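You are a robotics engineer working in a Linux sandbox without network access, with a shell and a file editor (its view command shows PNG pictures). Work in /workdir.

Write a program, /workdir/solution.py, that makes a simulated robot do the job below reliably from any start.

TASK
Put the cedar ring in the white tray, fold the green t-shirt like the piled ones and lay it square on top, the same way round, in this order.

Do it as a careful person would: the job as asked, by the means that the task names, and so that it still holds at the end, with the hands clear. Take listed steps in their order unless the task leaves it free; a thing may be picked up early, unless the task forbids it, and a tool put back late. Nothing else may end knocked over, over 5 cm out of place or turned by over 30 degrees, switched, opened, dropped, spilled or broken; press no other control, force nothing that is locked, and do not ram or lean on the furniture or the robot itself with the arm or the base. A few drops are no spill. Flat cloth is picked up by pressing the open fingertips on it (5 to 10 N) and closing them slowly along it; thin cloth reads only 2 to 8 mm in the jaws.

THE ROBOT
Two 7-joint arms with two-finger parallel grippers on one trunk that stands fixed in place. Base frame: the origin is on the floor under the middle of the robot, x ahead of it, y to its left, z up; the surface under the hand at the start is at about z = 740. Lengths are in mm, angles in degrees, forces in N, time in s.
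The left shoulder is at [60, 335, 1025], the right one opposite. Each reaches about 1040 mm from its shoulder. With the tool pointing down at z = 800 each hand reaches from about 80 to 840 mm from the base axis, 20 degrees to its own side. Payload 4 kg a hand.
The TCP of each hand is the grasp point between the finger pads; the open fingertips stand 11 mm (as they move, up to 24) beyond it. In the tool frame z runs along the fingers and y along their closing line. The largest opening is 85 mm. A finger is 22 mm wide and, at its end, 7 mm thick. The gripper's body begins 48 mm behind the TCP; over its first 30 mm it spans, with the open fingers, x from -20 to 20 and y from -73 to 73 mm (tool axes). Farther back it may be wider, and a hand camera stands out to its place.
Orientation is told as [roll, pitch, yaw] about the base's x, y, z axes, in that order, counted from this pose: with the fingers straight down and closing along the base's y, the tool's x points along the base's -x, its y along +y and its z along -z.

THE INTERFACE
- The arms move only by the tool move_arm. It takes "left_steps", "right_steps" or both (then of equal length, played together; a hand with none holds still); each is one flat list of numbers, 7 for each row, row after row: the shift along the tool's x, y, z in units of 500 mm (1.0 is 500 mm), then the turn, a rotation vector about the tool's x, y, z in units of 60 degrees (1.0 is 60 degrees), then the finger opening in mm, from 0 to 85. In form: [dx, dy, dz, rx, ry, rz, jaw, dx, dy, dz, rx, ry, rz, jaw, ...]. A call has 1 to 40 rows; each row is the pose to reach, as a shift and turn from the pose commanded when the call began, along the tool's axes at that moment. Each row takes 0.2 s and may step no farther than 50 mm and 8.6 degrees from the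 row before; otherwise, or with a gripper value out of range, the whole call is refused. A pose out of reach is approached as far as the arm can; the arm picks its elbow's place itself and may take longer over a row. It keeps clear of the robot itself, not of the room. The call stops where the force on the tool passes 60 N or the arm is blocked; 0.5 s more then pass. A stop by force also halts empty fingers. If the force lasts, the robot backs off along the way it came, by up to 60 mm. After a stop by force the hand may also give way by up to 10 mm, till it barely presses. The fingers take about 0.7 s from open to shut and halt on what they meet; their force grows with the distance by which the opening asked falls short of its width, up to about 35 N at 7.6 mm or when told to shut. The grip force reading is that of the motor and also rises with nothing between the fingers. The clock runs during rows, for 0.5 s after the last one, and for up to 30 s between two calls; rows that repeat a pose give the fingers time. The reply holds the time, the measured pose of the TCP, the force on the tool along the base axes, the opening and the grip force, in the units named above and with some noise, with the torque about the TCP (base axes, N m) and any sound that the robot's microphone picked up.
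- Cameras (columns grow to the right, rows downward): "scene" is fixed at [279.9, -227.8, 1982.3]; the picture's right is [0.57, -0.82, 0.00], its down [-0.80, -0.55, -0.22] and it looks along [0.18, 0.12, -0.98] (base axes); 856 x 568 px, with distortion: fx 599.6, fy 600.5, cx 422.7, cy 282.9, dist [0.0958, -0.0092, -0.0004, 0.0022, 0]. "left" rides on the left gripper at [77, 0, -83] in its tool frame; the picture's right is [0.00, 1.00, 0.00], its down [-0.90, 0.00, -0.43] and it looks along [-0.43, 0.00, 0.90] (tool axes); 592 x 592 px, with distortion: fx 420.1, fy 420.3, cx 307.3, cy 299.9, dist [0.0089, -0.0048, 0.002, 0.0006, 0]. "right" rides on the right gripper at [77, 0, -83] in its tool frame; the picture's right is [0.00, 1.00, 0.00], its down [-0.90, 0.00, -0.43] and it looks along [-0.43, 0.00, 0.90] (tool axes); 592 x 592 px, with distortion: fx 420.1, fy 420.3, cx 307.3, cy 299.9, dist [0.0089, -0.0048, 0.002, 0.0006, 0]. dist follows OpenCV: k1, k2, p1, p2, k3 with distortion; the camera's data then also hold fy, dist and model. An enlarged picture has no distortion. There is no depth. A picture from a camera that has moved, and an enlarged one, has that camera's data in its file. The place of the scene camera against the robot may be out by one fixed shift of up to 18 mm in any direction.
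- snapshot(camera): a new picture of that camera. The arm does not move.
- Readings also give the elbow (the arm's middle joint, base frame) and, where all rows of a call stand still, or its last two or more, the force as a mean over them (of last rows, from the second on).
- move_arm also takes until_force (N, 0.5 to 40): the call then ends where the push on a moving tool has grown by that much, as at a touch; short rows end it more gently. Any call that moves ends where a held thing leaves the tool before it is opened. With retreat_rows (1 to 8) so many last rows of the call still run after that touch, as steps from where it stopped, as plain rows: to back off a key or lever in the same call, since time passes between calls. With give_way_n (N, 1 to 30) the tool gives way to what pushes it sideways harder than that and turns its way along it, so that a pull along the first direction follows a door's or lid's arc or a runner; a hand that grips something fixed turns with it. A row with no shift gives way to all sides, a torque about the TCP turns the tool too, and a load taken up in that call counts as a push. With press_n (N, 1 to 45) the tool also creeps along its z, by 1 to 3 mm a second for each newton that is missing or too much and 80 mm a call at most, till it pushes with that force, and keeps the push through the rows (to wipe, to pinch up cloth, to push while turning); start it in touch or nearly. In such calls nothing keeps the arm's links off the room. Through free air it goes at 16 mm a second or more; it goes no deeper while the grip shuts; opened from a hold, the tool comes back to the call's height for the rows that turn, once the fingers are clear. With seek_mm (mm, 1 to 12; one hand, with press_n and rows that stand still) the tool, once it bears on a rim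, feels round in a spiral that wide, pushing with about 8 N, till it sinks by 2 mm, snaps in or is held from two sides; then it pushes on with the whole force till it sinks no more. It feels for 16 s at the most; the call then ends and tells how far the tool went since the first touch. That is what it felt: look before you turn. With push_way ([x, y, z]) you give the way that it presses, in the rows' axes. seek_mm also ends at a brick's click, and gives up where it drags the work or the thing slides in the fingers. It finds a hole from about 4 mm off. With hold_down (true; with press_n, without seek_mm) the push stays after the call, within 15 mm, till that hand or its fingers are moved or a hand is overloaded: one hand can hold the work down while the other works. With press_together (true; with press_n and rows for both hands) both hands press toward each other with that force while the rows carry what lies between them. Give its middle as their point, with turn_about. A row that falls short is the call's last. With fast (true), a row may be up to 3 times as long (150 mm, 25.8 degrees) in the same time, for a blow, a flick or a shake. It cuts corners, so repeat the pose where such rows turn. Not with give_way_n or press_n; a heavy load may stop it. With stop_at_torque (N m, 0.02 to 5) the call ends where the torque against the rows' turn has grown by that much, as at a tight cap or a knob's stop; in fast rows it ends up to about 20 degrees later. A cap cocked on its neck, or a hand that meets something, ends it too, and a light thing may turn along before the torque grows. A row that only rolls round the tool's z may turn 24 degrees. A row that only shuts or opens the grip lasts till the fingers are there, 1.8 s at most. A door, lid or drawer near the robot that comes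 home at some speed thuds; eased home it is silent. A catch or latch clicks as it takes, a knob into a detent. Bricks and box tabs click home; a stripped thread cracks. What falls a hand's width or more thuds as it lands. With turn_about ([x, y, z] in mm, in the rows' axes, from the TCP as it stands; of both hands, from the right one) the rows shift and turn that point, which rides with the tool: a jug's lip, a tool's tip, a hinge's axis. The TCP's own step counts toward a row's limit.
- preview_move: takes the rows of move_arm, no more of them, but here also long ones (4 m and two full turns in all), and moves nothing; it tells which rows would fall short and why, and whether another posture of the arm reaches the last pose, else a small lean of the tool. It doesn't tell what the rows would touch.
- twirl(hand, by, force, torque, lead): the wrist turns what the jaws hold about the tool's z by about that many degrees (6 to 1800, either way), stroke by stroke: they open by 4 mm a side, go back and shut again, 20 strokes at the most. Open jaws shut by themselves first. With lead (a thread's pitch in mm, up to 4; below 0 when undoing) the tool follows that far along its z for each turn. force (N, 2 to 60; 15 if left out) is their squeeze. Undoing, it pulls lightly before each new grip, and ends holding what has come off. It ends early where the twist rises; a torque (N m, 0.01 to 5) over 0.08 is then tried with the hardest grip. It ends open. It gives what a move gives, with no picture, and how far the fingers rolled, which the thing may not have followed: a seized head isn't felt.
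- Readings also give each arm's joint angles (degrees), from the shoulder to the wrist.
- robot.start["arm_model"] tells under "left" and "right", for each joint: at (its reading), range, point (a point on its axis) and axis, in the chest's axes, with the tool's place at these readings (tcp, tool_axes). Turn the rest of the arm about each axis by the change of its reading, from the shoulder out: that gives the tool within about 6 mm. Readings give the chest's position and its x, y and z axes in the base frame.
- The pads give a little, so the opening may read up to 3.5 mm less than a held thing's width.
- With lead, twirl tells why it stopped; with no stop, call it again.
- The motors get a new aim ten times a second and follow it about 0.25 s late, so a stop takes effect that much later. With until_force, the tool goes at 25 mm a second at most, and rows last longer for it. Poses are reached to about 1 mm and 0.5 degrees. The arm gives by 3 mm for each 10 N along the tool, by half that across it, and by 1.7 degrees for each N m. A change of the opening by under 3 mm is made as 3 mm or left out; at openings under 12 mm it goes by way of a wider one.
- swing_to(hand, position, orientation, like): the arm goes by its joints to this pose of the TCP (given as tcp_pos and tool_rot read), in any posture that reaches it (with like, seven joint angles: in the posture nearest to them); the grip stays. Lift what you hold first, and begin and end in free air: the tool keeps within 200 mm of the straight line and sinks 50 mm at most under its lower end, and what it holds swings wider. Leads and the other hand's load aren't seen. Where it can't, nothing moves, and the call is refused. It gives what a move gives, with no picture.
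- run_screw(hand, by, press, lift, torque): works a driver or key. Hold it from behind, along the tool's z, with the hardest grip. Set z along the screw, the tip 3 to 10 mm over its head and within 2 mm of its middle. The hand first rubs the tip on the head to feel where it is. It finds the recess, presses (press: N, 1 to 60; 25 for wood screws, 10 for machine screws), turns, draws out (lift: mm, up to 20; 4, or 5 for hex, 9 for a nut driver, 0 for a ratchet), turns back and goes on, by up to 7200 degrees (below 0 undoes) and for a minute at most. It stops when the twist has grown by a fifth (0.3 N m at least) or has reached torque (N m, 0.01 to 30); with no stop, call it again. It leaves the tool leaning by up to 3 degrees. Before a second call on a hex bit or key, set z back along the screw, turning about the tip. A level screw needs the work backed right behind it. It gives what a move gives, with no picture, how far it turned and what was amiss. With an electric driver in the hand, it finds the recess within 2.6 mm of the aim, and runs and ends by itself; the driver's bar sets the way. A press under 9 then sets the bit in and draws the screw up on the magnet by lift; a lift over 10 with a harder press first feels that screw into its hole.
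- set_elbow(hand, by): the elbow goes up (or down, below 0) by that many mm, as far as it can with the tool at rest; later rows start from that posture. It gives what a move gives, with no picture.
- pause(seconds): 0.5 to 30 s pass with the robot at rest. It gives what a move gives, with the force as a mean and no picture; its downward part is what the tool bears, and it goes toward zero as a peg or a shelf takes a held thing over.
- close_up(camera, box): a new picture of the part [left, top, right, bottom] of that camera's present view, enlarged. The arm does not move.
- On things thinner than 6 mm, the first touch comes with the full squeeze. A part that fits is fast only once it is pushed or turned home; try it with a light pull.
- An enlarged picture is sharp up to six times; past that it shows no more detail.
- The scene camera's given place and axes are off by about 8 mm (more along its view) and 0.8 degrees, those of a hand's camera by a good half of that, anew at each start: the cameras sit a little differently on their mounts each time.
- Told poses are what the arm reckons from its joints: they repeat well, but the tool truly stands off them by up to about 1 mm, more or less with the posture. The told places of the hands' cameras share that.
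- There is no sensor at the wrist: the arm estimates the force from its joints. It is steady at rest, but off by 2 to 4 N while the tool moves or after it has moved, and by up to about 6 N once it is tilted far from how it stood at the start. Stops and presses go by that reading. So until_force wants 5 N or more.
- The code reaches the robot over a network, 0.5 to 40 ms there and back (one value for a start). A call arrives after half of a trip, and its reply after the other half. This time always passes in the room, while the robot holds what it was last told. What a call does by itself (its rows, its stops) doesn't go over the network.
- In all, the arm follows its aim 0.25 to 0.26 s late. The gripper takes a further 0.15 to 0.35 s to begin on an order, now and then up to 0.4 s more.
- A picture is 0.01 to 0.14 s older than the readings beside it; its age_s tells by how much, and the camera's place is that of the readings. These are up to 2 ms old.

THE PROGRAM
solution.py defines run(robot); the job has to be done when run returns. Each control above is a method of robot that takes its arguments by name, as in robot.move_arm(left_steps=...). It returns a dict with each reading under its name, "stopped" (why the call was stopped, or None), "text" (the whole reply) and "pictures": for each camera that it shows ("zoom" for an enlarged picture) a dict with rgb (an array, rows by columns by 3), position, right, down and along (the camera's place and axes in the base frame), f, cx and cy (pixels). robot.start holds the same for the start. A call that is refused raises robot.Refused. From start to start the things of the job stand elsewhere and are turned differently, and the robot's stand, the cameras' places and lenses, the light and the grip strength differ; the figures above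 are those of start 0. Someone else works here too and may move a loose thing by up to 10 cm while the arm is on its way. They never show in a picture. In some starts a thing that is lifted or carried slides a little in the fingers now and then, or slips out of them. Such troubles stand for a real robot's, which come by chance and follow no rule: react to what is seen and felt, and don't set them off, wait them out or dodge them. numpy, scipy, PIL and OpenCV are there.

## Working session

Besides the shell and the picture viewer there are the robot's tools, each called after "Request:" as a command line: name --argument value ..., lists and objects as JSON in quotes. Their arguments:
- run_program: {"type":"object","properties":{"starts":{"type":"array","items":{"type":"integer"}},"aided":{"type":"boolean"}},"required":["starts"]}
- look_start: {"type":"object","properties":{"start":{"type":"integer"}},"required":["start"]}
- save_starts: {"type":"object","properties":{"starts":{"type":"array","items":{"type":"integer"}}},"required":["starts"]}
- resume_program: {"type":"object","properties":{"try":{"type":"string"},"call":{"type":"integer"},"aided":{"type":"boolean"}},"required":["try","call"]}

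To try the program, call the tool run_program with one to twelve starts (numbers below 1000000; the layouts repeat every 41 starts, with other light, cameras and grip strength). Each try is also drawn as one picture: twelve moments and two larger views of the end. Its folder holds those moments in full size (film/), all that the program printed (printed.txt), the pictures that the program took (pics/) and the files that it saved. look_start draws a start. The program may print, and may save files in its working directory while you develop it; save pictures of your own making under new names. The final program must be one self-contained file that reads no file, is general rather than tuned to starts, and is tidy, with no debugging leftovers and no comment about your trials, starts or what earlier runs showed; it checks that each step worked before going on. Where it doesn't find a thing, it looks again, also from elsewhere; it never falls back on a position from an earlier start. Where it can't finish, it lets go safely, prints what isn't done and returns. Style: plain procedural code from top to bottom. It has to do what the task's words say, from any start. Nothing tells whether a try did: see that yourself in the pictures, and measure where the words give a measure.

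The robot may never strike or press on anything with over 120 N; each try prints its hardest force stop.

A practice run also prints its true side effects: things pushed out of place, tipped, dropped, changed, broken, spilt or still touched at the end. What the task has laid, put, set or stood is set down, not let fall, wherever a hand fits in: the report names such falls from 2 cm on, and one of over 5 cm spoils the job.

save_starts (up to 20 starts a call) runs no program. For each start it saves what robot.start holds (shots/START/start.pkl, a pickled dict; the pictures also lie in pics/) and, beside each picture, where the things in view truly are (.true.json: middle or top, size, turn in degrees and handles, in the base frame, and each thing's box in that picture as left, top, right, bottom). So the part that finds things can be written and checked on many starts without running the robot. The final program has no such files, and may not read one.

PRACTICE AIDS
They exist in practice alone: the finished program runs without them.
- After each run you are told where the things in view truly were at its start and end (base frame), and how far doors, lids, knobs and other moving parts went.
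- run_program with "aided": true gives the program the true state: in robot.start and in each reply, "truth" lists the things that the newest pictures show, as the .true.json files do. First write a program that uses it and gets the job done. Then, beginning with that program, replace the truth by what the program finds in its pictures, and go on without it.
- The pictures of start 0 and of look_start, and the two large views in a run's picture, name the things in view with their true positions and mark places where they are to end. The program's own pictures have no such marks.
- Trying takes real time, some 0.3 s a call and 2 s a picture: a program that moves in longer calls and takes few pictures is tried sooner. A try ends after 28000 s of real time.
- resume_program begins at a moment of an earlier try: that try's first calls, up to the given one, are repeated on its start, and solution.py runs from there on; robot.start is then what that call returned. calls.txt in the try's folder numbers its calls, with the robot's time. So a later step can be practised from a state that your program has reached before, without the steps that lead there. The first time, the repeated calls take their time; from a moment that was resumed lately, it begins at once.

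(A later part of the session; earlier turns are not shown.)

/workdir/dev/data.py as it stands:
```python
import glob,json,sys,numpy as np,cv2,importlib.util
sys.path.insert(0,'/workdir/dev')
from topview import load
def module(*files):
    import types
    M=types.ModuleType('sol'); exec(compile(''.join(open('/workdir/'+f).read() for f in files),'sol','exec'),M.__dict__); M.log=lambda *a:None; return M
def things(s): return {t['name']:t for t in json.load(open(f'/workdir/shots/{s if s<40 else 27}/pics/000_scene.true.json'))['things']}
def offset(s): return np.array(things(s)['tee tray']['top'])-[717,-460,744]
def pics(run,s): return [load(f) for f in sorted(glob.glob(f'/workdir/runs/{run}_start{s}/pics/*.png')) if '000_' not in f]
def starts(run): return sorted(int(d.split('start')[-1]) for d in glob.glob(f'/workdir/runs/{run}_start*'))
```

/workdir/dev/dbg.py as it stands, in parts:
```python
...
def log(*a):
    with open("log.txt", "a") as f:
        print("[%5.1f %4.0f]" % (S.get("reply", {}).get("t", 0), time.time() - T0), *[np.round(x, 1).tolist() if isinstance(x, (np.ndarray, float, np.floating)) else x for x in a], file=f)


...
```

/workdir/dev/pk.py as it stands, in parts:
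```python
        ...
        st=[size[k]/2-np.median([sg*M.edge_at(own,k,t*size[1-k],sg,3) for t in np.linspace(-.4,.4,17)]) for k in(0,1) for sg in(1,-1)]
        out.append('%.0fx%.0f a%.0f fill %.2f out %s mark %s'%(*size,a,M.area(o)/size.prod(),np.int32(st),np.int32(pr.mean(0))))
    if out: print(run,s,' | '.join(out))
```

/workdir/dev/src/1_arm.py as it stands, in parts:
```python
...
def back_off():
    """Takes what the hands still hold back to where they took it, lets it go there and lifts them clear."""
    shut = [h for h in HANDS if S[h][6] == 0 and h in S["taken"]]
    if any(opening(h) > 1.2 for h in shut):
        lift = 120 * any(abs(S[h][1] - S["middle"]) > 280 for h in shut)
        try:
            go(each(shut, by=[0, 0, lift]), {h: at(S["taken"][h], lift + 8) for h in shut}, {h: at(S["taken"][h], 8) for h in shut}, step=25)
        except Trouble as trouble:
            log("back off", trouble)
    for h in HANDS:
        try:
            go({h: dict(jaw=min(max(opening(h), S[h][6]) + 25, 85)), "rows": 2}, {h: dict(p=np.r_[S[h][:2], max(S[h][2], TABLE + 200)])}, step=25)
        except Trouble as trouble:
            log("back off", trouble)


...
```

View /workdir/dev/t.png

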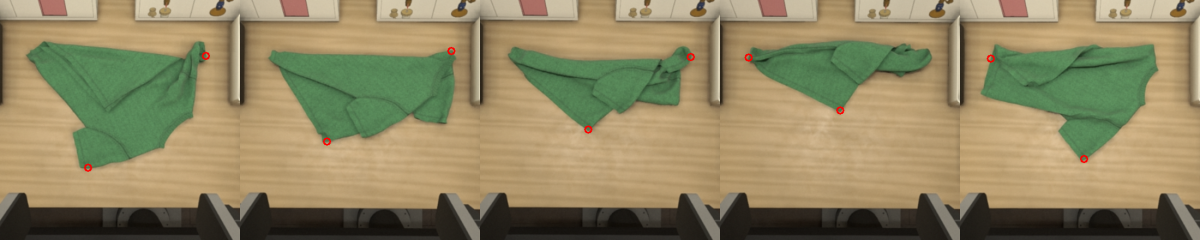

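Request:
run_program --starts '[13,14,23,11,9,2,3,4,6,7,8,0]' --aided true

```text
start 13: the program ran to its end; ended at 347 s after 139 calls; force stops 0; side effects: none; picture: runs/022_start13/film.png
truly, at the start (base frame, mm): cedar ring middle [485.0, 455.0, 790.0], turned -81.0 degrees; tee tray top [717.0, -460.0, 744.0], turned -90.0 degrees; green t-shirt middle [568.0, 4.0, 772.0], its own corners (two of the hem, then the upper outer ends) [[489.0, 0.0, 741.0], [561.0, 9.0, 741.0], [617.0, -94.0, 741.0], [513.0, 81.0, 741.0]], the middle of its top edge [652.0, -18.0, 745.0], 20% lying open; folded orange t-shirt middle [486.0, 460.0, 771.0], turned -89.0 degrees; folded red t-shirt middle [485.0, 452.0, 750.0], turned -91.0 degrees; blue shorts middle [721.0, 430.0, 775.0], its own corners (two of the hem, then the upper outer ends) [[672.0, 446.0, 745.0], [714.0, 330.0, 745.0], [755.0, 379.0, 745.0], [752.0, 423.0, 745.0]], the middle of its top edge [815.0, 459.0, 749.0], 26% lying open; tub middle [717.0, 430.0, 777.0], turned -90.0 degrees
truly, at the end (base frame, mm): cedar ring middle [701.0, -468.0, 752.0], turned -76.0 degrees; tee tray top [717.0, -460.0, 744.0], turned -90.0 degrees; green t-shirt middle [474.0, 464.0, 796.0], its own corners (two of the hem, then the upper outer ends) [[566.0, 512.0, 790.0], [562.0, 431.0, 791.0], [428.0, 474.0, 795.0], [507.0, 441.0, 787.0]], the middle of its top edge [566.0, 456.0, 807.0], 27% lying open; folded orange t-shirt middle [486.0, 460.0, 771.0], turned -89.0 degrees; folded red t-shirt middle [485.0, 452.0, 750.0], turned -91.0 degrees; cedar block middle [445.0, -485.0, 779.0], turned -73.0 degrees; brush middle [520.0, -485.0, 784.0], turned -88.0 degrees; folded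 grey shorts middle [486.0, -482.0, 763.0], turned -89.0 degrees; folded black shorts middle [473.0, -492.0, 747.0], turned -91.0 degrees; blue shorts middle [721.0, 430.0, 775.0], its own corners (two of the hem, then the upper outer ends) [[672.0, 446.0, 745.0], [714.0, 330.0, 745.0], [755.0, 379.0, 745.0], [752.0, 423.0, 745.0]], the middle of its top edge [815.0, 459.0, 749.0], 26% lying open; tub middle [717.0, 430.0, 777.0], turned -90.0 degrees

start 14: the program ran to its end; ended at 471 s after 172 calls; force stops 0; side effects: none; picture: runs/022_start14/film.png
truly, at the start (base frame, mm): cedar ring middle [535.0, 455.0, 790.0], turned -81.0 degrees; tee tray top [767.0, -460.0, 744.0], turned -90.0 degrees; green t-shirt middle [612.0, -14.0, 772.0], its own corners (two of the hem, then the upper outer ends) [[691.0, -10.0, 741.0], [619.0, -19.0, 741.0], [563.0, 84.0, 741.0], [667.0, -91.0, 741.0]], the middle of its top edge [528.0, 8.0, 745.0], 20% lying open; folded orange t-shirt middle [536.0, 460.0, 771.0], turned -89.0 degrees; cedar block middle [495.0, -485.0, 779.0], turned -73.0 degrees; folded red t-shirt middle [535.0, 452.0, 750.0], turned -91.0 degrees; folded grey shorts middle [536.0, -482.0, 763.0], turned -89.0 degrees
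truly, at the end (base frame, mm): cedar ring middle [751.0, -449.0, 752.0], turned -75.0 degrees; tee tray top [767.0, -460.0, 744.0], turned -90.0 degrees; green t-shirt middle [622.0, -15.0, 748.0], its own corners (two of the hem, then the upper outer ends) [[844.0, -7.0, 755.0], [843.0, -51.0, 751.0], [527.0, 28.0, 753.0], [503.0, 31.0, 766.0]], the middle of its top edge [425.0, 12.0, 742.0], 49% lying open; box leaflet middle [979.0, 245.0, 873.0], turned -90.0 degrees; candelabra leaflet middle [979.0, -275.0, 873.0], turned -90.0 degrees

start 23: the program ran to its end; ended at 449 s after 162 calls; force stops 0; side effects: none; picture: runs/022_start23/film.png
truly, at the start (base frame, mm): cedar ring middle [535.0, 555.0, 790.0], turned -81.0 degrees; tee tray top [767.0, -360.0, 744.0], turned -90.0 degrees; green t-shirt middle [618.0, 104.0, 772.0], its own corners (two of the hem, then the upper outer ends) [[539.0, 99.0, 741.0], [611.0, 108.0, 741.0], [667.0, 6.0, 741.0], [563.0, 181.0, 741.0]], the middle of its top edge [702.0, 82.0, 745.0], 20% lying open; folded orange t-shirt middle [536.0, 560.0, 771.0], turned -89.0 degrees; cedar block middle [495.0, -385.0, 779.0], turned -73.0 degrees; folded red t-shirt middle [535.0, 552.0, 750.0], turned -91.0 degrees; folded grey shorts middle [536.0, -382.0, 763.0], turned -89.0 degrees; brush middle [570.0, -385.0, 784.0], turned -88.0 degrees; folded black shorts middle [523.0, -392.0, 747.0], turned -91.0 degrees
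truly, at the end (base frame, mm): cedar ring middle [741.0, -363.0, 752.0], turned -78.0 degrees; tee tray top [767.0, -360.0, 744.0], turned -90.0 degrees; green t-shirt middle [597.0, 91.0, 758.0], its own corners (two of the hem, then the upper outer ends) [[483.0, 101.0, 762.0], [571.0, -142.0, 773.0], [605.0, 155.0, 755.0], [602.0, 152.0, 741.0]], the middle of its top edge [525.0, 233.0, 758.0], 34% lying open; brush middle [570.0, -385.0, 784.0], turned -88.0 degrees; folded grey shorts middle [536.0, -382.0, 763.0], turned -89.0 degrees; cedar block middle [495.0, -385.0, 779.0], turned -73.0 degrees; folded black shorts middle [523.0, -392.0, 747.0], turned -91.0 degrees; white tray middle [767.0, -360.0, 765.0], turned -90.0 degrees; candelabra leaflet middle [979.0, -175.0, 873.0], turned -90.0 degrees

start 11: the program ran to its end; ended at 274 s after 113 calls; force stops 0; side effects: none; picture: runs/022_start11/film.png
truly, at the start (base frame, mm): cedar ring middle [435.0, 505.0, 790.0], turned -81.0 degrees; tee tray top [667.0, -410.0, 744.0], turned -90.0 degrees; green t-shirt middle [518.0, 54.0, 772.0], its own corners (two of the hem, then the upper outer ends) [[439.0, 49.0, 741.0], [511.0, 58.0, 741.0], [567.0, -44.0, 741.0], [463.0, 131.0, 741.0]], the middle of its top edge [602.0, 32.0, 745.0], 20% lying open; brush middle [470.0, -435.0, 784.0], turned -88.0 degrees; cedar block middle [395.0, -435.0, 779.0], turned -73.0 degrees; folded grey shorts middle [436.0, -432.0, 763.0], turned -89.0 degrees; folded black shorts middle [423.0, -442.0, 747.0], turned -91.0 degrees
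truly, at the end (base frame, mm): cedar ring middle [646.0, -411.0, 752.0], turned -78.0 degrees; tee tray top [667.0, -410.0, 744.0], turned -90.0 degrees; green t-shirt middle [421.0, 510.0, 795.0], its own corners (two of the hem, then the upper outer ends) [[516.0, 534.0, 793.0], [517.0, 487.0, 794.0], [439.0, 557.0, 795.0], [407.0, 471.0, 791.0]], the middle of its top edge [544.0, 514.0, 790.0], 26% lying open; folded orange t-shirt middle [436.0, 510.0, 771.0], turned -89.0 degrees; cedar block middle [395.0, -435.0, 779.0], turned -73.0 degrees; brush middle [470.0, -435.0, 784.0], turned -88.0 degrees; folded red t-shirt middle [435.0, 502.0, 750.0], turned -91.0 degrees; folded grey shorts middle [436.0, -432.0, 763.0], turned -89.0 degrees; folded black shorts middle [423.0, -442.0, 747.0], turned -91.0 degrees; blue shorts middle [671.0, 479.0, 775.0], its own corners (two of the hem, then the upper outer ends) [[622.0, 496.0, 745.0], [664.0, 380.0, 745.0], [705.0, 428.0, 745.0], [702.0, 473.0, 745.0]], the middle of its top edge [765.0, 509.0, 749.0], 26% lying open; tub middle [667.0, 480.0, 777.0], turned -90.0 degrees; white tray middle [667.0, -410.0, 765.0], turned -90.0 degrees

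start 9: the program ran to its end; ended at 277 s after 112 calls; force stops 0; side effects: kid tee on the floor; picture: runs/022_start9/film.png
truly, at the start (base frame, mm): cedar ring middle [535.0, 505.0, 790.0], turned -81.0 degrees; tee tray top [767.0, -410.0, 744.0], turned -90.0 degrees; green t-shirt middle [612.0, 36.0, 772.0], its own corners (two of the hem, then the upper outer ends) [[691.0, 40.0, 741.0], [619.0, 31.0, 741.0], [563.0, 134.0, 741.0], [667.0, -41.0, 741.0]], the middle of its top edge [528.0, 58.0, 745.0], 20% lying open; brush middle [570.0, -435.0, 784.0], turned -88.0 degrees; cedar block middle [495.0, -435.0, 779.0], turned -73.0 degrees; folded grey shorts middle [536.0, -432.0, 763.0], turned -89.0 degrees; folded black shorts middle [523.0, -442.0, 747.0], turned -91.0 degrees
truly, at the end (base frame, mm): cedar ring middle [749.0, -403.0, 752.0], turned -75.0 degrees; tee tray top [767.0, -410.0, 744.0], turned -90.0 degrees; folded orange t-shirt middle [536.0, 510.0, 771.0], turned -89.0 degrees; folded red t-shirt middle [535.0, 501.0, 750.0], turned -91.0 degrees

start 2: the program ran to its end; ended at 308 s after 122 calls; force stops 0; side effects: none; picture: runs/022_start2/film.png
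truly, at the start (base frame, mm): cedar ring middle [435.0, 455.0, 790.0], turned -81.0 degrees; tee tray top [667.0, -460.0, 744.0], turned -90.0 degrees; green t-shirt middle [518.0, 4.0, 772.0], its own corners (two of the hem, then the upper outer ends) [[439.0, -1.0, 741.0], [511.0, 8.0, 741.0], [567.0, -94.0, 741.0], [463.0, 81.0, 741.0]], the middle of its top edge [602.0, -18.0, 745.0], 20% lying open; folded orange t-shirt middle [436.0, 460.0, 771.0], turned -89.0 degrees; folded red t-shirt middle [435.0, 452.0, 750.0], turned -91.0 degrees
truly, at the end (base frame, mm): cedar ring middle [647.0, -459.0, 752.0], turned -75.0 degrees; tee tray top [667.0, -460.0, 744.0], turned -90.0 degrees; green t-shirt middle [415.0, 463.0, 797.0], its own corners (two of the hem, then the upper outer ends) [[508.0, 489.0, 791.0], [512.0, 435.0, 791.0], [377.0, 478.0, 789.0], [380.0, 502.0, 790.0]], the middle of its top edge [544.0, 454.0, 783.0], 27% lying open; folded orange t-shirt middle [436.0, 460.0, 771.0], turned -89.0 degrees; folded red t-shirt middle [435.0, 452.0, 750.0], turned -91.0 degrees; cedar block middle [395.0, -485.0, 779.0], turned -73.0 degrees; brush middle [470.0, -485.0, 784.0], turned -88.0 degrees; folded grey shorts middle [436.0, -482.0, 763.0], turned -89.0 degrees; folded black shorts middle [423.0, -492.0, 747.0], turned -91.0 degrees; blue shorts middle [671.0, 429.0, 775.0], its own corners (two of the hem, then the upper outer ends) [[622.0, 446.0, 745.0], [664.0, 330.0, 745.0], [705.0, 378.0, 745.0], [702.0, 423.0, 745.0]], the middle of its top edge [765.0, 459.0, 749.0], 26% lying open; tub middle [667.0, 430.0, 777.0], turned -90.0 degrees; white tray middle [667.0, -460.0, 765.0], turned -90.0 degrees

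start 3: the program ran to its end; ended at 290 s after 115 calls; force stops 0; side effects: none; picture: runs/022_start3/film.png
truly, at the start (base frame, mm): cedar ring middle [385.0, 555.0, 790.0], turned -81.0 degrees; tee tray top [617.0, -360.0, 744.0], turned -90.0 degrees; green t-shirt middle [468.0, 104.0, 772.0], its own corners (two of the hem, then the upper outer ends) [[389.0, 100.0, 741.0], [461.0, 109.0, 741.0], [517.0, 6.0, 741.0], [413.0, 181.0, 741.0]], the middle of its top edge [552.0, 82.0, 745.0], 20% lying open; blue shorts middle [621.0, 530.0, 775.0], its own corners (two of the hem, then the upper outer ends) [[572.0, 546.0, 745.0], [614.0, 430.0, 745.0], [655.0, 478.0, 745.0], [652.0, 523.0, 745.0]], the middle of its top edge [715.0, 559.0, 749.0], 26% lying open; folded orange t-shirt middle [386.0, 560.0, 771.0], turned -89.0 degrees; tub middle [617.0, 530.0, 777.0], turned -90.0 degrees; folded red t-shirt middle [385.0, 552.0, 750.0], turned -91.0 degrees; box leaflet middle [829.0, 345.0, 873.0], turned -90.0 degrees
truly, at the end (base frame, mm): cedar ring middle [595.0, -355.0, 752.0], turned -75.0 degrees; tee tray top [617.0, -360.0, 744.0], turned -90.0 degrees; green t-shirt middle [377.0, 562.0, 797.0], its own corners (two of the hem, then the upper outer ends) [[475.0, 583.0, 791.0], [458.0, 546.0, 796.0], [395.0, 600.0, 800.0], [367.0, 533.0, 790.0]], the middle of its top edge [493.0, 559.0, 790.0], 25% lying open; folded orange t-shirt middle [386.0, 560.0, 771.0], turned -89.0 degrees; brush middle [420.0, -385.0, 784.0], turned -88.0 degrees; cedar block middle [345.0, -385.0, 779.0], turned -73.0 degrees; folded red t-shirt middle [385.0, 552.0, 750.0], turned -91.0 degrees; folded grey shorts middle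 [386.0, -382.0, 763.0], turned -89.0 degrees; folded black shorts middle [373.0, -392.0, 747.0], turned -91.0 degrees; white tray middle [617.0, -360.0, 765.0], turned -90.0 degrees; blue shorts middle [621.0, 530.0, 775.0], its own corners (two of the hem, then the upper outer ends) [[572.0, 546.0, 745.0], [614.0, 430.0, 745.0], [655.0, 478.0, 745.0], [652.0, 523.0, 745.0]], the middle of its top edge [715.0, 559.0, 749.0], 26% lying open; tub middle [617.0, 530.0, 777.0], turned -90.0 degrees

start 4: the program ran to its end; ended at 507 s after 192 calls; force stops 0; side effects: none; picture: runs/022_start4/film.png
truly, at the start (base frame, mm): cedar ring middle [385.0, 605.0, 790.0], turned -81.0 degrees; tee tray top [617.0, -310.0, 744.0], turned -90.0 degrees; green t-shirt middle [468.0, 154.0, 772.0], its own corners (two of the hem, then the upper outer ends) [[389.0, 150.0, 741.0], [461.0, 159.0, 741.0], [517.0, 56.0, 741.0], [413.0, 231.0, 741.0]], the middle of its top edge [552.0, 132.0, 745.0], 20% lying open; folded orange t-shirt middle [386.0, 610.0, 771.0], turned -89.0 degrees; blue shorts middle [621.0, 580.0, 775.0], its own corners (two of the hem, then the upper outer ends) [[572.0, 596.0, 745.0], [614.0, 480.0, 745.0], [655.0, 528.0, 745.0], [652.0, 573.0, 745.0]], the middle of its top edge [715.0, 609.0, 749.0], 26% lying open; folded red t-shirt middle [385.0, 602.0, 750.0], turned -91.0 degrees; tub middle [617.0, 580.0, 777.0], turned -90.0 degrees; box leaflet middle [829.0, 395.0, 873.0], turned -90.0 degrees; brush middle [420.0, -335.0, 784.0], turned -88.0 degrees; cedar block middle [345.0, -335.0, 779.0], turned -73.0 degrees
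truly, at the end (base frame, mm): cedar ring middle [598.0, -304.0, 752.0], turned -75.0 degrees; tee tray top [617.0, -310.0, 744.0], turned -90.0 degrees; green t-shirt middle [440.0, 120.0, 757.0], its own corners (two of the hem, then the upper outer ends) [[460.0, 224.0, 742.0], [466.0, 276.0, 769.0], [487.0, 30.0, 741.0], [366.0, 197.0, 741.0]], the middle of its top edge [371.0, -7.0, 742.0], 37% lying open; brush middle [420.0, -335.0, 784.0], turned -88.0 degrees; folded grey shorts middle [386.0, -332.0, 763.0], turned -89.0 degrees; cedar block middle [345.0, -335.0, 779.0], turned -73.0 degrees; folded black shorts middle [373.0, -342.0, 747.0], turned -91.0 degrees; white tray middle [617.0, -310.0, 765.0], turned -90.0 degrees; candelabra leaflet middle [829.0, -125.0, 873.0], turned -90.0 degrees

start 6: the program ran to its end; ended at 464 s after 164 calls; force stops 0; side effects: none; picture: runs/022_start6/film.png
truly, at the start (base frame, mm): cedar ring middle [435.0, 405.0, 790.0], turned -81.0 degrees; tee tray top [667.0, -510.0, 744.0], turned -90.0 degrees; green t-shirt middle [518.0, -46.0, 772.0], its own corners (two of the hem, then the upper outer ends) [[439.0, -51.0, 741.0], [511.0, -42.0, 741.0], [567.0, -144.0, 741.0], [463.0, 31.0, 741.0]], the middle of its top edge [602.0, -68.0, 745.0], 20% lying open; folded orange t-shirt middle [436.0, 410.0, 771.0], turned -89.0 degrees; folded red t-shirt middle [435.0, 402.0, 750.0], turned -91.0 degrees; cedar block middle [395.0, -535.0, 779.0], turned -73.0 degrees; blue shorts middle [671.0, 379.0, 775.0], its own corners (two of the hem, then the upper outer ends) [[622.0, 396.0, 745.0], [664.0, 280.0, 745.0], [705.0, 328.0, 745.0], [702.0, 373.0, 745.0]], the middle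 of its top edge [765.0, 409.0, 749.0], 26% lying open; brush middle [470.0, -535.0, 784.0], turned -88.0 degrees
truly, at the end (base frame, mm): cedar ring middle [643.0, -518.0, 752.0], turned -77.0 degrees; tee tray top [667.0, -510.0, 744.0], turned -90.0 degrees; green t-shirt middle [514.0, -7.0, 747.0], its own corners (two of the hem, then the upper outer ends) [[738.0, 118.0, 745.0], [719.0, -46.0, 748.0], [438.0, -3.0, 754.0], [380.0, 137.0, 756.0]], the middle of its top edge [314.0, -34.0, 743.0], 70% lying open; box leaflet middle [879.0, 195.0, 873.0], turned -90.0 degrees; candelabra leaflet middle [879.0, -325.0, 873.0], turned -90.0 degrees; folded orange t-shirt middle [436.0, 410.0, 771.0], turned -89.0 degrees; folded red t-shirt middle [435.0, 402.0, 750.0], turned -91.0 degrees

start 7: the program ran to its end; ended at 463 s after 162 calls; force stops 0; side effects: none; picture: runs/022_start7/film.png
truly, at the start (base frame, mm): cedar ring middle [435.0, 605.0, 790.0], turned -81.0 degrees; tee tray top [667.0, -310.0, 744.0], turned -90.0 degrees; green t-shirt middle [512.0, 136.0, 772.0], its own corners (two of the hem, then the upper outer ends) [[591.0, 140.0, 741.0], [519.0, 131.0, 741.0], [463.0, 234.0, 741.0], [567.0, 59.0, 741.0]], the middle of its top edge [428.0, 158.0, 745.0], 20% lying open
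truly, at the end (base frame, mm): cedar ring middle [647.0, -311.0, 752.0], turned -80.0 degrees; tee tray top [667.0, -310.0, 744.0], turned -90.0 degrees; green t-shirt middle [610.0, 132.0, 747.0], its own corners (two of the hem, then the upper outer ends) [[646.0, -36.0, 761.0], [588.0, 24.0, 766.0], [662.0, 349.0, 757.0], [401.0, 72.0, 741.0]], the middle of its top edge [544.0, 281.0, 742.0], 62% lying open; candelabra leaflet middle [879.0, -125.0, 873.0], turned -90.0 degrees; box leaflet middle [879.0, 395.0, 873.0], turned -90.0 degrees; blue shorts middle [671.0, 579.0, 775.0], its own corners (two of the hem, then the upper outer ends) [[622.0, 596.0, 745.0], [664.0, 480.0, 745.0], [705.0, 528.0, 745.0], [702.0, 573.0, 745.0]], the middle of its top edge [765.0, 609.0, 749.0], 26% lying open; tub middle [667.0, 580.0, 777.0], turned -90.0 degrees; white tray middle [667.0, -310.0, 765.0], turned -90.0 degrees; brush middle [470.0, -335.0, 784.0], turned -88.0 degrees; folded grey shorts middle [436.0, -332.0, 763.0], turned -89.0 degrees; folded orange t-shirt middle [436.0, 610.0, 771.0], turned -89.0 degrees; folded red t-shirt middle [435.0, 602.0, 750.0], turned -91.0 degrees; folded black shorts middle [423.0, -342.0, 747.0], turned -91.0 degrees; cedar block middle [395.0, -335.0, 779.0], turned -73.0 degrees

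start 8: the program ran to its end; ended at 487 s after 182 calls; force stops 0; side effects: none; picture: runs/022_start8/film.png
truly, at the start (base frame, mm): cedar ring middle [535.0, 605.0, 790.0], turned -81.0 degrees; tee tray top [767.0, -310.0, 744.0], turned -90.0 degrees; green t-shirt middle [612.0, 136.0, 772.0], its own corners (two of the hem, then the upper outer ends) [[691.0, 140.0, 741.0], [619.0, 131.0, 741.0], [563.0, 234.0, 741.0], [667.0, 59.0, 741.0]], the middle of its top edge [528.0, 158.0, 745.0], 20% lying open; folded orange t-shirt middle [536.0, 610.0, 771.0], turned -89.0 degrees; folded red t-shirt middle [535.0, 602.0, 750.0], turned -91.0 degrees; cedar block middle [495.0, -335.0, 779.0], turned -73.0 degrees; brush middle [570.0, -335.0, 784.0], turned -88.0 degrees; folded grey shorts middle [536.0, -332.0, 763.0], turned -89.0 degrees; folded black shorts middle [523.0, -342.0, 747.0], turned -91.0 degrees
truly, at the end (base frame, mm): cedar ring middle [746.0, -324.0, 752.0], turned -76.0 degrees; tee tray top [767.0, -310.0, 744.0], turned -90.0 degrees; green t-shirt middle [650.0, 94.0, 746.0], its own corners (two of the hem, then the upper outer ends) [[813.0, -70.0, 754.0], [800.0, 219.0, 747.0], [564.0, 298.0, 747.0], [567.0, -102.0, 741.0]], the middle of its top edge [465.0, 110.0, 742.0], 82% lying open; candelabra leaflet middle [979.0, -125.0, 873.0], turned -90.0 degrees; box leaflet middle [979.0, 395.0, 873.0], turned -90.0 degrees; white tray middle [767.0, -310.0, 765.0], turned -90.0 degrees; brush middle [570.0, -335.0, 784.0], turned -88.0 degrees; blue shorts middle [771.0, 579.0, 775.0], its own corners (two of the hem, then the upper outer ends) [[722.0, 596.0, 745.0], [764.0, 480.0, 745.0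], [805.0, 528.0, 745.0], [802.0, 573.0, 745.0]], the middle of its top edge [865.0, 609.0, 749.0], 26% lying open; tub middle [767.0, 580.0, 777.0], turned -90.0 degrees; folded grey shorts middle [536.0, -332.0, 763.0], turned -89.0 degrees; folded black shorts middle [523.0, -342.0, 747.0], turned -91.0 degrees; cedar block middle [495.0, -335.0, 779.0], turned -73.0 degrees

start 0: the program ran to its end; ended at 444 s after 161 calls; force stops 0; side effects: none; picture: runs/022_start0/film.png
truly, at the start (base frame, mm): cedar ring middle [485.0, 405.0, 790.0], turned -81.0 degrees; tee tray top [717.0, -510.0, 744.0], turned -90.0 degrees; green t-shirt middle [562.0, -64.0, 772.0], its own corners (two of the hem, then the upper outer ends) [[641.0, -60.0, 741.0], [569.0, -69.0, 741.0], [513.0, 34.0, 741.0], [617.0, -141.0, 741.0]], the middle of its top edge [478.0, -42.0, 745.0], 20% lying open; folded orange t-shirt middle [486.0, 410.0, 771.0], turned -89.0 degrees; folded red t-shirt middle [485.0, 402.0, 750.0], turned -91.0 degrees; blue shorts middle [721.0, 379.0, 775.0], its own corners (two of the hem, then the upper outer ends) [[672.0, 396.0, 745.0], [714.0, 280.0, 745.0], [755.0, 328.0, 745.0], [752.0, 373.0, 745.0]], the middle of its top edge [815.0, 409.0, 749.0], 26% lying open; tub middle [717.0, 380.0, 777.0], turned -90.0 degrees; cedar block middle [445.0, -535.0, 779.0], turned -73.0 degrees
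truly, at the end (base frame, mm): cedar ring middle [695.0, -509.0, 752.0], turned -76.0 degrees; tee tray top [717.0, -510.0, 744.0], turned -90.0 degrees; green t-shirt middle [576.0, -147.0, 746.0], its own corners (two of the hem, then the upper outer ends) [[407.0, 46.0, 745.0], [721.0, 56.0, 742.0], [759.0, -223.0, 741.0], [349.0, -264.0, 746.0]], the middle of its top edge [578.0, -326.0, 742.0], 85% lying open; box leaflet middle [929.0, 195.0, 873.0], turned -90.0 degrees; blue shorts middle [721.0, 379.0, 775.0], its own corners (two of the hem, then the upper outer ends) [[672.0, 396.0, 745.0], [714.0, 280.0, 745.0], [755.0, 328.0, 745.0], [752.0, 373.0, 745.0]], the middle of its top edge [815.0, 409.0, 749.0], 26% lying open; tub middle [717.0, 380.0, 777.0], turned -90.0 degrees; folded orange t-shirt middle [486.0, 410.0, 771.0], turned -89.0 degrees; folded red t-shirt middle [485.0, 402.0, 750.0], turned -91.0 degrees; candelabra leaflet middle [929.0, -325.0, 873.0], turned -90.0 degrees
```

```bash
cd /workdir/dev; cat > seq.py <<'EOF'
"""seq.py RUN [starts]: the steps of each try in one line"""
import sys,re,glob
from data import starts
for s in (sys.argv[2].split(',') if len(sys.argv)>2 else starts(sys.argv[1])):
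    L=open(f'/workdir/runs/{sys.argv[1]}_start{s}/log.txt').read().split('\n'); out=[]; on=False
    for l in L:
        t=re.sub(r'^\[[^\]]*\] ','',l)
        if t.startswith('seen'):
            on=True; m=re.search(r'misfit (\S+).*size \[(\S+), (\S+)\]',t); out.append('\n   ' if len(out)<0 else '| %.0f'%float(m[1])+(' %.0fx%.0f'%(float(m[2]),float(m[3])) if min(float(m[2]),float(m[3]))<225 and float(m[1])<11 or max(float(m[2]),float(m[3]))<260 and len(out)>2 else ''))
        elif t.startswith('side'): out.append('S'+t.split()[1])
        elif t.startswith('strip'): out.append('COLLAR')
        elif t.startswith('packet'): out.append('STACK')
        elif t.startswith('drawn'): out.append('draw')
        elif t.startswith('laid'): out.append('hem')
        elif t.startswith('taut'): out.append('hang')
        elif t.startswith('result'): out.append(t)
        elif t.startswith('trouble'): out.append('!'+re.sub(r'stopped in |; the comm.*|the ','',t[8:])[:48])
        elif t.startswith('done') or t.startswith('back off'): out.append(t[:40])
    print(s,' '.join(out).replace('hang hem','hem').replace('hang','tips'))
EOF
python seq.py 022
```

```text
0 | 18 draw | 21 tips | 18 hem | 6 S1 | 6 S-1 | 5 431x180 COLLAR !cloth is not in fingers | 4 442x180 COLLAR !cloth is not in fingers | 4 443x181 COLLAR !cloth is not in fingers | 4 442x181 COLLAR !cloth is not in fingers | 4 443x180 draw | 18 222x202 draw | 20 tips | 17 tips | 18 hem !shirt does not come out neat
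2 | 18 draw | 22 tips | 18 hem | 6 S1 | 6 S-1 | 5 444x179 COLLAR !cloth is not in fingers | 4 442x181 COLLAR | 15 216x189 STACK result [-0.1, -1.0] [220.9, 189.2] -1.0 done
3 | 18 draw | 20 tips | 18 hem | 7 S1 | 7 S-1 | 6 426x181 COLLAR | 14 220x186 STACK result [7.2, -1.3] [218.7, 185.4] 0.2 done
4 !row 12 (left hand): held thing left tool | 18 draw | 20 tips | 15 hem | 6 S1 | 6 S-1 | 6 438x190 COLLAR !cloth is not in fingers | 5 439x189 COLLAR | 15 213x195 STACK result [-1.0, 9.5] [204.1, 196.7] 2.0 | 16 225x227 draw | 19 draw | 19 tips | 18 tips | 18 tips | 19 draw !shirt does not come out neat
6 | 18 draw | 20 tips | 18 hem | 9 S1 | 8 S-1 | 6 434x184 COLLAR | 16 204x201 draw | 19 draw | 22 tips | 20 tips | 16 hem | 9 hem | 19 hem | 8 S1 !shirt does not come out neat
7 | 18 draw | 20 tips | 17 hem | 5 S1 | 6 S-1 | 5 438x187 COLLAR !cloth is not in fingers | 5 441x186 COLLAR !cloth is not in fingers | 5 440x186 COLLAR !cloth is not in fingers | 5 442x184 COLLAR !cloth is not in fingers | 5 439x186 draw | 17 210x220 draw | 22 tips | 18 tips | 14 tips !shirt does not come out neat
8 !ring is no longer there | 19 draw | 22 tips | 18 hem | 6 S1 | 5 S-1 !cloth is not in fingers back off stopped in row 3 (right hand):  back off stopped in row 1 (right hand):  back off a pose is out of reach | 6 S-1 | 8 437x171 COLLAR | 16 215x179 STACK result [4.5, -6.9] [207.5, 170.3] -2.1 | 16 226x190 draw | 19 draw | 20 tips | 19 tips | 14 hem | 15 hem !shirt does not come out neat
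9 !row 17 (left hand): held thing left tool | 18 draw | 20 tips | 18 hem | 6 S1 !cloth is not in fingers | 7 S1 | 6 S-1 | 5 450x197 COLLAR !cloth is not in fingers !shirt is not in sight
11 | 18 draw | 20 tips | 18 hem | 6 S1 | 5 S-1 | 5 429x182 COLLAR | 14 218x188 STACK result [1.7, -3.4] [223.6, 181.8] -1.8 done
13 | 18 draw | 20 tips | 18 hem | 9 S1 | 8 S-1 | 6 425x194 COLLAR !cloth is not in fingers | 6 430x197 COLLAR !cloth is not in fingers | 6 432x199 COLLAR !row 3 (left hand): held thing left tool | 6 433x199 COLLAR | 16 213x205 STACK result [-2.8, 7.0] [213.6, 200.7] 3.0 done
14 | 18 draw | 20 tips | 18 hem | 6 S1 | 5 S-1 | 6 438x177 COLLAR | 15 227x192 STACK result [-4.9, 5.7] [242.7, 201.9] -15.6 | 16 draw | 19 draw | 20 tips | 19 tips | 18 hem | 6 S1 | 4 S-1 !shirt does not come out neat
23 | 18 draw | 22 tips | 16 hem | 6 S1 | 6 S-1 | 4 445x189 COLLAR !cloth is not in fingers | 4 440x189 COLLAR !cloth is not in fingers | 4 442x189 COLLAR !cloth is not in fingers | 4 443x189 COLLAR | 16 220x202 draw | 17 tips | 20 tips | 21 tips | 21 draw !shirt does not come out neat
```

```bash
cd /workdir/dev; cat src/1_arm.py
```

```text
"""Puts the cedar ring in the white tray, folds the green t-shirt and lays it on the pile.

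Lengths are in mm and angles in degrees, in the base frame. The pose of a hand is
[x, y, z of the shut fingertips, yaw, lean along x, lean along y, opening].
"""
import cv2
import numpy as np
from scipy.ndimage import uniform_filter1d
from scipy.spatial import cKDTree
from scipy.spatial.distance import cdist
from scipy.spatial.transform import Rotation as Rot

HANDS = ("left", "right")
SIDE = {"left": 1.0, "right": -1.0}
DOWN = np.diag([-1.0, 1.0, -1.0])
UPPER_ARM, FOREARM, HAND_LENGTH, FINGER, REACH = 420.8, 314.4, 333.5, 24.0, 712.0
CAMERA_PLACE, CAMERA_TILT = np.array([77.0, 0.0, -83.0 - FINGER]), 25.4
TABLE, VIEW_HEIGHT = 740.0, 615.0
RING_WIDTH, RING_HEIGHT = 48.0, 16.0

# One half of the flat shirt, from the hem round the sleeve to the collar: [along, across].
HALF_SHIRT = np.array([[0, 158], [248, 160], [245, 200], [315, 238], [395, 137], [430, 60], [438, 52], [427, 30]], float)
SHIRT = np.vstack([HALF_SHIRT, HALF_SHIRT[::-1] * [1, -1]])
HEM_WIDTH = 2 * SHIRT[0, 1]
PACKET = np.array([226.0, 186.0])
HALF_WIDTH = PACKET[1] / 2 - 1

# What is known at the moment: the robot, its last reply, the hands' poses and what has been seen.
S = {}


class Trouble(Exception):
    """A step did not go as planned."""


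# ---------------------------------------------------------------- geometry

def length(v):
    return float(np.linalg.norm(v))


def unit(v):
    return np.asarray(v, float) / (length(v) + 1e-9)


def heading(v):
    return np.degrees(np.arctan2(v[1], v[0]))


def way(angle):
    return np.array([np.cos(np.radians(angle)), np.sin(np.radians(angle))])


def frame(angle):
    return np.array([way(angle), way(angle + 90)])


def wrap(angle, period=360.0):
    return (angle + period / 2) % period - period / 2


def arccos(value):
    return np.degrees(np.arccos(np.clip(value, -1, 1)))


def tool_axes(yaw, lean):
    tilt = cv2.Rodrigues(np.radians([lean[1], -lean[0], 0.0]))[0]
    return tilt @ cv2.Rodrigues(np.radians([0.0, 0.0, yaw]))[0] @ DOWN


def axes(pose):
    return tool_axes(pose[3], pose[4:6])


def tcp(pose):
    return pose[:3] - FINGER * axes(pose)[:, 2]


def drawn_back(jaw):
    """How far the open fingertips stand behind the shut ones."""
    return 13.0 * (jaw / 85.0) ** 2


# ---------------------------------------------------------------- reach of the arms

def shoulder(hand):
    return np.array([60.0, 335.0 * SIDE[hand], 1025.0])


def bearing(hand, xy):
    return heading(xy[:2] - shoulder(hand)[:2])


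def posture(hand, pose):
    """Bearing, shoulder, elbow and wrist angles of the elbow-up arm, and the wrist's distance."""
    along = axes(pose)[:, 2]
    d = pose[:3] - HAND_LENGTH * along - shoulder(hand)
    span = min(length(d), UPPER_ARM + FOREARM - 1)
    elbow = 180 - arccos((UPPER_ARM ** 2 + FOREARM ** 2 - span ** 2) / (2 * UPPER_ARM * FOREARM))
    upper = arccos(unit(d)[2]) - arccos((UPPER_ARM ** 2 + span ** 2 - FOREARM ** 2) / (2 * UPPER_ARM * span))
    rise, run_out = way(upper + elbow)
    return heading(d), upper, elbow, arccos(np.r_[run_out * unit(d[:2]), rise] @ along), length(d)


def overreach(hand, pose):
    """1 where the pose is too far for the arm, -1 where it is too near, else 0."""
    *_, wrist, far = posture(hand, pose)
    return 1 if far > REACH or wrist > 110 else -1 if far < 262 else 0


def reachable(hand, pose):
    """The pose, leaned from or toward the shoulder as far as the arm needs."""
    pose = np.array(pose, float)
    stretched = way(bearing(hand, pose)) * arccos(unit(shoulder(hand) - pose[:3])[2])
    for _ in range(120):
        excess = overreach(hand, pose)
        if not excess or length(stretched - pose[4:6]) < 1:
            break
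        pose[4:6] += excess * unit(stretched - pose[4:6])
    return pose


def elbow_place(hand, pose):
    out, upper, *_ = posture(hand, pose)
    return shoulder(hand) + UPPER_ARM * np.r_[way(upper)[1] * way(out), way(upper)[0]]


def arm_line(hand, pose):
    """Points along the middle of the arm, from the shoulder to the gripper."""
    along = axes(pose)[:, 2]
    joints = [shoulder(hand), elbow_place(hand, pose), pose[:3] - HAND_LENGTH * along, pose[:3] - 94 * along]
    return np.vstack([np.linspace(a, b, 12) for a, b in zip(joints, joints[1:])])


def clearance(poses):
    return cdist(*[arm_line(h, poses[h]) for h in HANDS]).min() if len(poses) == 2 else np.inf


def feasible(poses):
    """The poses within reach, with the wrists leaned apart where the arms come close."""
    poses = {h: reachable(h, q) for h, q in poses.items()}
    for _ in range(20):
        if clearance(poses) > 125:
            break
        poses = {h: reachable(h, q - [0, 0, 0, 0, 0, 1.5 * SIDE[h], 0]) for h, q in poses.items()}
    return poses


def grip_pose(hand, point, closing, camera_out=0.0):
    """A pose with both fingertips level, closing along that heading or as near to it as the reach allows.

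    The camera stands away from the shoulder, or about camera_out degrees further round to the hand's own side.
    """
    out = bearing(hand, point)
    liked = out + 180 + SIDE[hand] * camera_out
    wanted = liked + wrap(closing + 90 - liked, 180)
    for share in np.linspace(0, 1, 7):
        yaw = wanted + share * wrap(out - wanted, 180)
        for lean in np.arange(0, 26 + 30 * share, 2.0):
            pose = np.r_[point, yaw, lean * way(out + wrap(yaw - out, 180)), 0.0]
            if overreach(hand, pose) <= 0:
                return pose
    raise Trouble(f"the {hand} hand does not reach the place")


def level_pair(points, yaw):
    """Poses on the table with level fingertips, leaned as little as the reach and the other arm allow."""
    choices = [[q for q in (np.r_[points[h], TABLE, yaw, -lean * way(yaw), 0.0] for lean in range(-12, 52, 3)) if not overreach(h, q)] for h in HANDS]
    pairs = [dict(left=left, right=right) for left in choices[0] for right in choices[1]]
    if not pairs:
        raise Trouble("the hands do not reach the cloth")
    return max(pairs, key=lambda poses: (min(clearance(poses), 127), -sum(length(q[4:6]) for q in poses.values())))


# ---------------------------------------------------------------- moving

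def note(reply, hands):
    """Keeps the reply, and takes these hands' poses from its readings."""
    S["reply"] = reply
    for h in hands:
        R = Rot.from_euler("xyz", reply[h + "_tool_rot"], degrees=True).as_matrix() @ DOWN
        lean = unit(R[:2, 2]) * arccos(-R[2, 2])
        yaw = -heading((tool_axes(0.0, lean).T @ R)[:2, 0])
        S[h] = np.r_[reply[h + "_tcp_pos"] + FINGER * R[:, 2], S[h][3] + wrap(yaw - S[h][3]), lean, S[h][6]]


def opening(hand):
    return S["reply"][hand + "_opening"]


def row(hand, pose):
    R = axes(S[hand])
    turn = Rot.from_matrix(R.T @ axes(pose)).as_rotvec(degrees=True)
    return np.r_[R.T @ (tcp(pose) - tcp(S[hand])) / 500.0, turn / 60.0, pose[6]].tolist()


def between(now, aim, step, least=1):
    """Poses from now to aim for the hands together, each within one row of the one before."""
    shift = max(length(aim[h][:3] - now[h][:3]) for h in aim)
    turn = max(length(aim[h][3:6] - now[h][3:6]) for h in aim)
    n = max(least, int(np.ceil(max(shift / step, turn / 8.0) - 1e-6)))
    return [{h: np.r_[(now[h] + (aim[h] - now[h]) * k / n)[:6], aim[h][6]] for h in aim} for k in range(1, n + 1)]


def go(*legs, step=45.0, pressing=False, **options):
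    """Moves along the legs and tells whether a touch that was asked for ended the move.

    A leg is {hand: {p, by, yaw, lean or jaw: value}}, with its own "step" or least "rows" if wanted.
    """
    hands = [h for h in HANDS if any(h in leg for leg in legs)]
    path = [{h: S[h] for h in hands}]
    for leg in legs:
        aim = {h: path[-1][h].copy() for h in hands}
        for h in hands:
            change = leg.get(h, {})
            for key, part in (("p", slice(0, 3)), ("yaw", 3), ("lean", slice(4, 6)), ("jaw", 6)):
                aim[h][part] = change.get(key, aim[h][part])
            aim[h][:3] += change.get("by", 0.0)
        for poses in between(path[-1], aim, leg.get("step", step), leg.get("rows", 1)):
            path += between(path[-1], feasible(poses), 46.0)
    for i in range(1, len(path), 40):
        part = path[i:i + 40]
        steps = {h + "_steps": [v for poses in part for v in row(h, poses[h])] for h in hands}
        reply = S["robot"].move_arm(**steps, **options)
        S.update(part[-1])
        short = max(length(reply[h + "_tcp_pos"] - tcp(S[h])) for h in hands) > 15 and any("out of reach" in key for key in reply)
        fault = reply["stopped"] or ("a pose is out of reach" if short else None)
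        for key in reply:
            if "out of reach" in key:
                log("reach", key, reply[key])
        note(reply, hands if fault or not pressing else ())
        if fault and "as much as was asked" in fault:
            return True
        if fault:
            log("!!", fault, [reply[h + "_joint angles"] for h in HANDS], {h: S[h].round().tolist() for h in hands})
            raise Trouble(fault)
    return False


def each(hands, **change):
    return {h: change for h in hands}


def still(hands, rows=2):
    return {**each(hands), "rows": rows}


def at(pose, up=0.0, jaw=None):
    return dict(p=pose[:3] + [0, 0, up], yaw=pose[3], lean=pose[4:6], jaw=pose[6] if jaw is None else jaw)


def swing(hand, pose):
    """Goes to the pose by the joints, with the elbow up."""
    out, upper, elbow, wrist, _ = posture(hand, pose)
    like = np.array([-SIDE[hand] * out, upper, 0.0, elbow, 0.0, wrist, SIDE[hand] * (180 + out - pose[3])])
    angles = Rot.from_matrix(axes(pose) @ DOWN.T).as_euler("xyz", degrees=True)
    reply = S["robot"].swing_to(hand=hand, position=tcp(pose).tolist(), orientation=angles.tolist(), like=like.tolist())
    S[hand] = np.r_[pose[:6], S[hand][6]]
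    note(reply, [hand])
    log("swing", hand, reply[hand + "_joint angles"])


def rest_pose(hand):
    return np.array([400.0, 380.0 * SIDE[hand], TABLE + 316, 180.0, 0.0, 0.0, 85.0])


def untwist():
    """Brings an elbow that has drifted sideways back up."""
    for h in HANDS:
        if length(S["reply"][h + "_elbow"] - elbow_place(h, S[h])) > 80:
            swing(h, S[h])


def pinch(poses, jaw, press=8.0, least=1.2):
    """Presses the open fingertips on the cloth, harder after setbacks, and shuts them on at least that thickness."""
    press += 2 * min(S["setbacks"], 2)
    sink = dict.fromkeys(poses, 0.0)

    def leg(gap, up):
        return {h: at(q, up + abs(axes(q)[2, :2]) @ [4, gap / 2] - drawn_back(gap) - sink[h], gap) for h, q in poses.items()}

    go(leg(jaw, 130), leg(jaw, 25), still(poses))
    free = {h: S["reply"][h + "_force"][2] for h in poses}
    go({**leg(jaw, 10), "step": 15}, {**leg(jaw, 0), "step": 5}, still(poses), pressing=True)
    brief("touch", poses)
    for h in poses:
        sink[h] = np.clip(0.4 * (press + free[h] - S["reply"][h + "_force"][2]), -3.0, 4.0)
    go(leg(jaw, 0), leg(0.45 * jaw, 0), leg(0, 0), still(poses, 1), pressing=True)
    brief("shut %s" % np.round(list(sink.values()), 1), poses)
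    S["taken"] = {h: S[h].copy() for h in poses}
    check_hold(poses, least)


def check_hold(hands, least=1.2):
    if any(opening(h) < least for h in hands):
        raise Trouble("the cloth is not in the fingers")


def let_go(hands, jaw=30.0, *ways_out):
    go({**each(hands, jaw=jaw), "rows": 2}, *[{**each(hands, by=by), "step": 15} for by in (*ways_out, [0, 0, 30])], each(hands, by=[0, 0, 100]))


def back_off():
    """Takes what the hands still hold back to where they took it, lets it go there and lifts them clear."""
    shut = [h for h in HANDS if S[h][6] == 0 and h in S["taken"]]
    if any(opening(h) > 1.2 for h in shut):
        lift = 120 * any(abs(S[h][1] - S["middle"]) > 280 for h in shut)
        try:
            go(each(shut, by=[0, 0, lift]), {h: at(S["taken"][h], lift + 8) for h in shut}, {h: at(S["taken"][h], 8) for h in shut}, step=25)
        except Trouble as trouble:
            log("back off", trouble)
    for h in HANDS:
        try:
            go({h: dict(jaw=min(max(opening(h), S[h][6]) + 25, 85)), "rows": 2}, {h: dict(p=np.r_[S[h][:2], max(S[h][2], TABLE + 200)])}, step=25)
        except Trouble as trouble:
            log("back off", trouble)


def feel(hand, pose, jaw, above, below):
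    """Lowers the open fingertips through the pose till they touch, and gives the height of what they met."""
    go({hand: at(pose, above, jaw)}, still([hand]))
    if not go({hand: at(pose, -below, jaw)}, step=5, until_force=6):
        raise Trouble("nothing is felt under the hand")
    return S[hand][2] + drawn_back(jaw)
```

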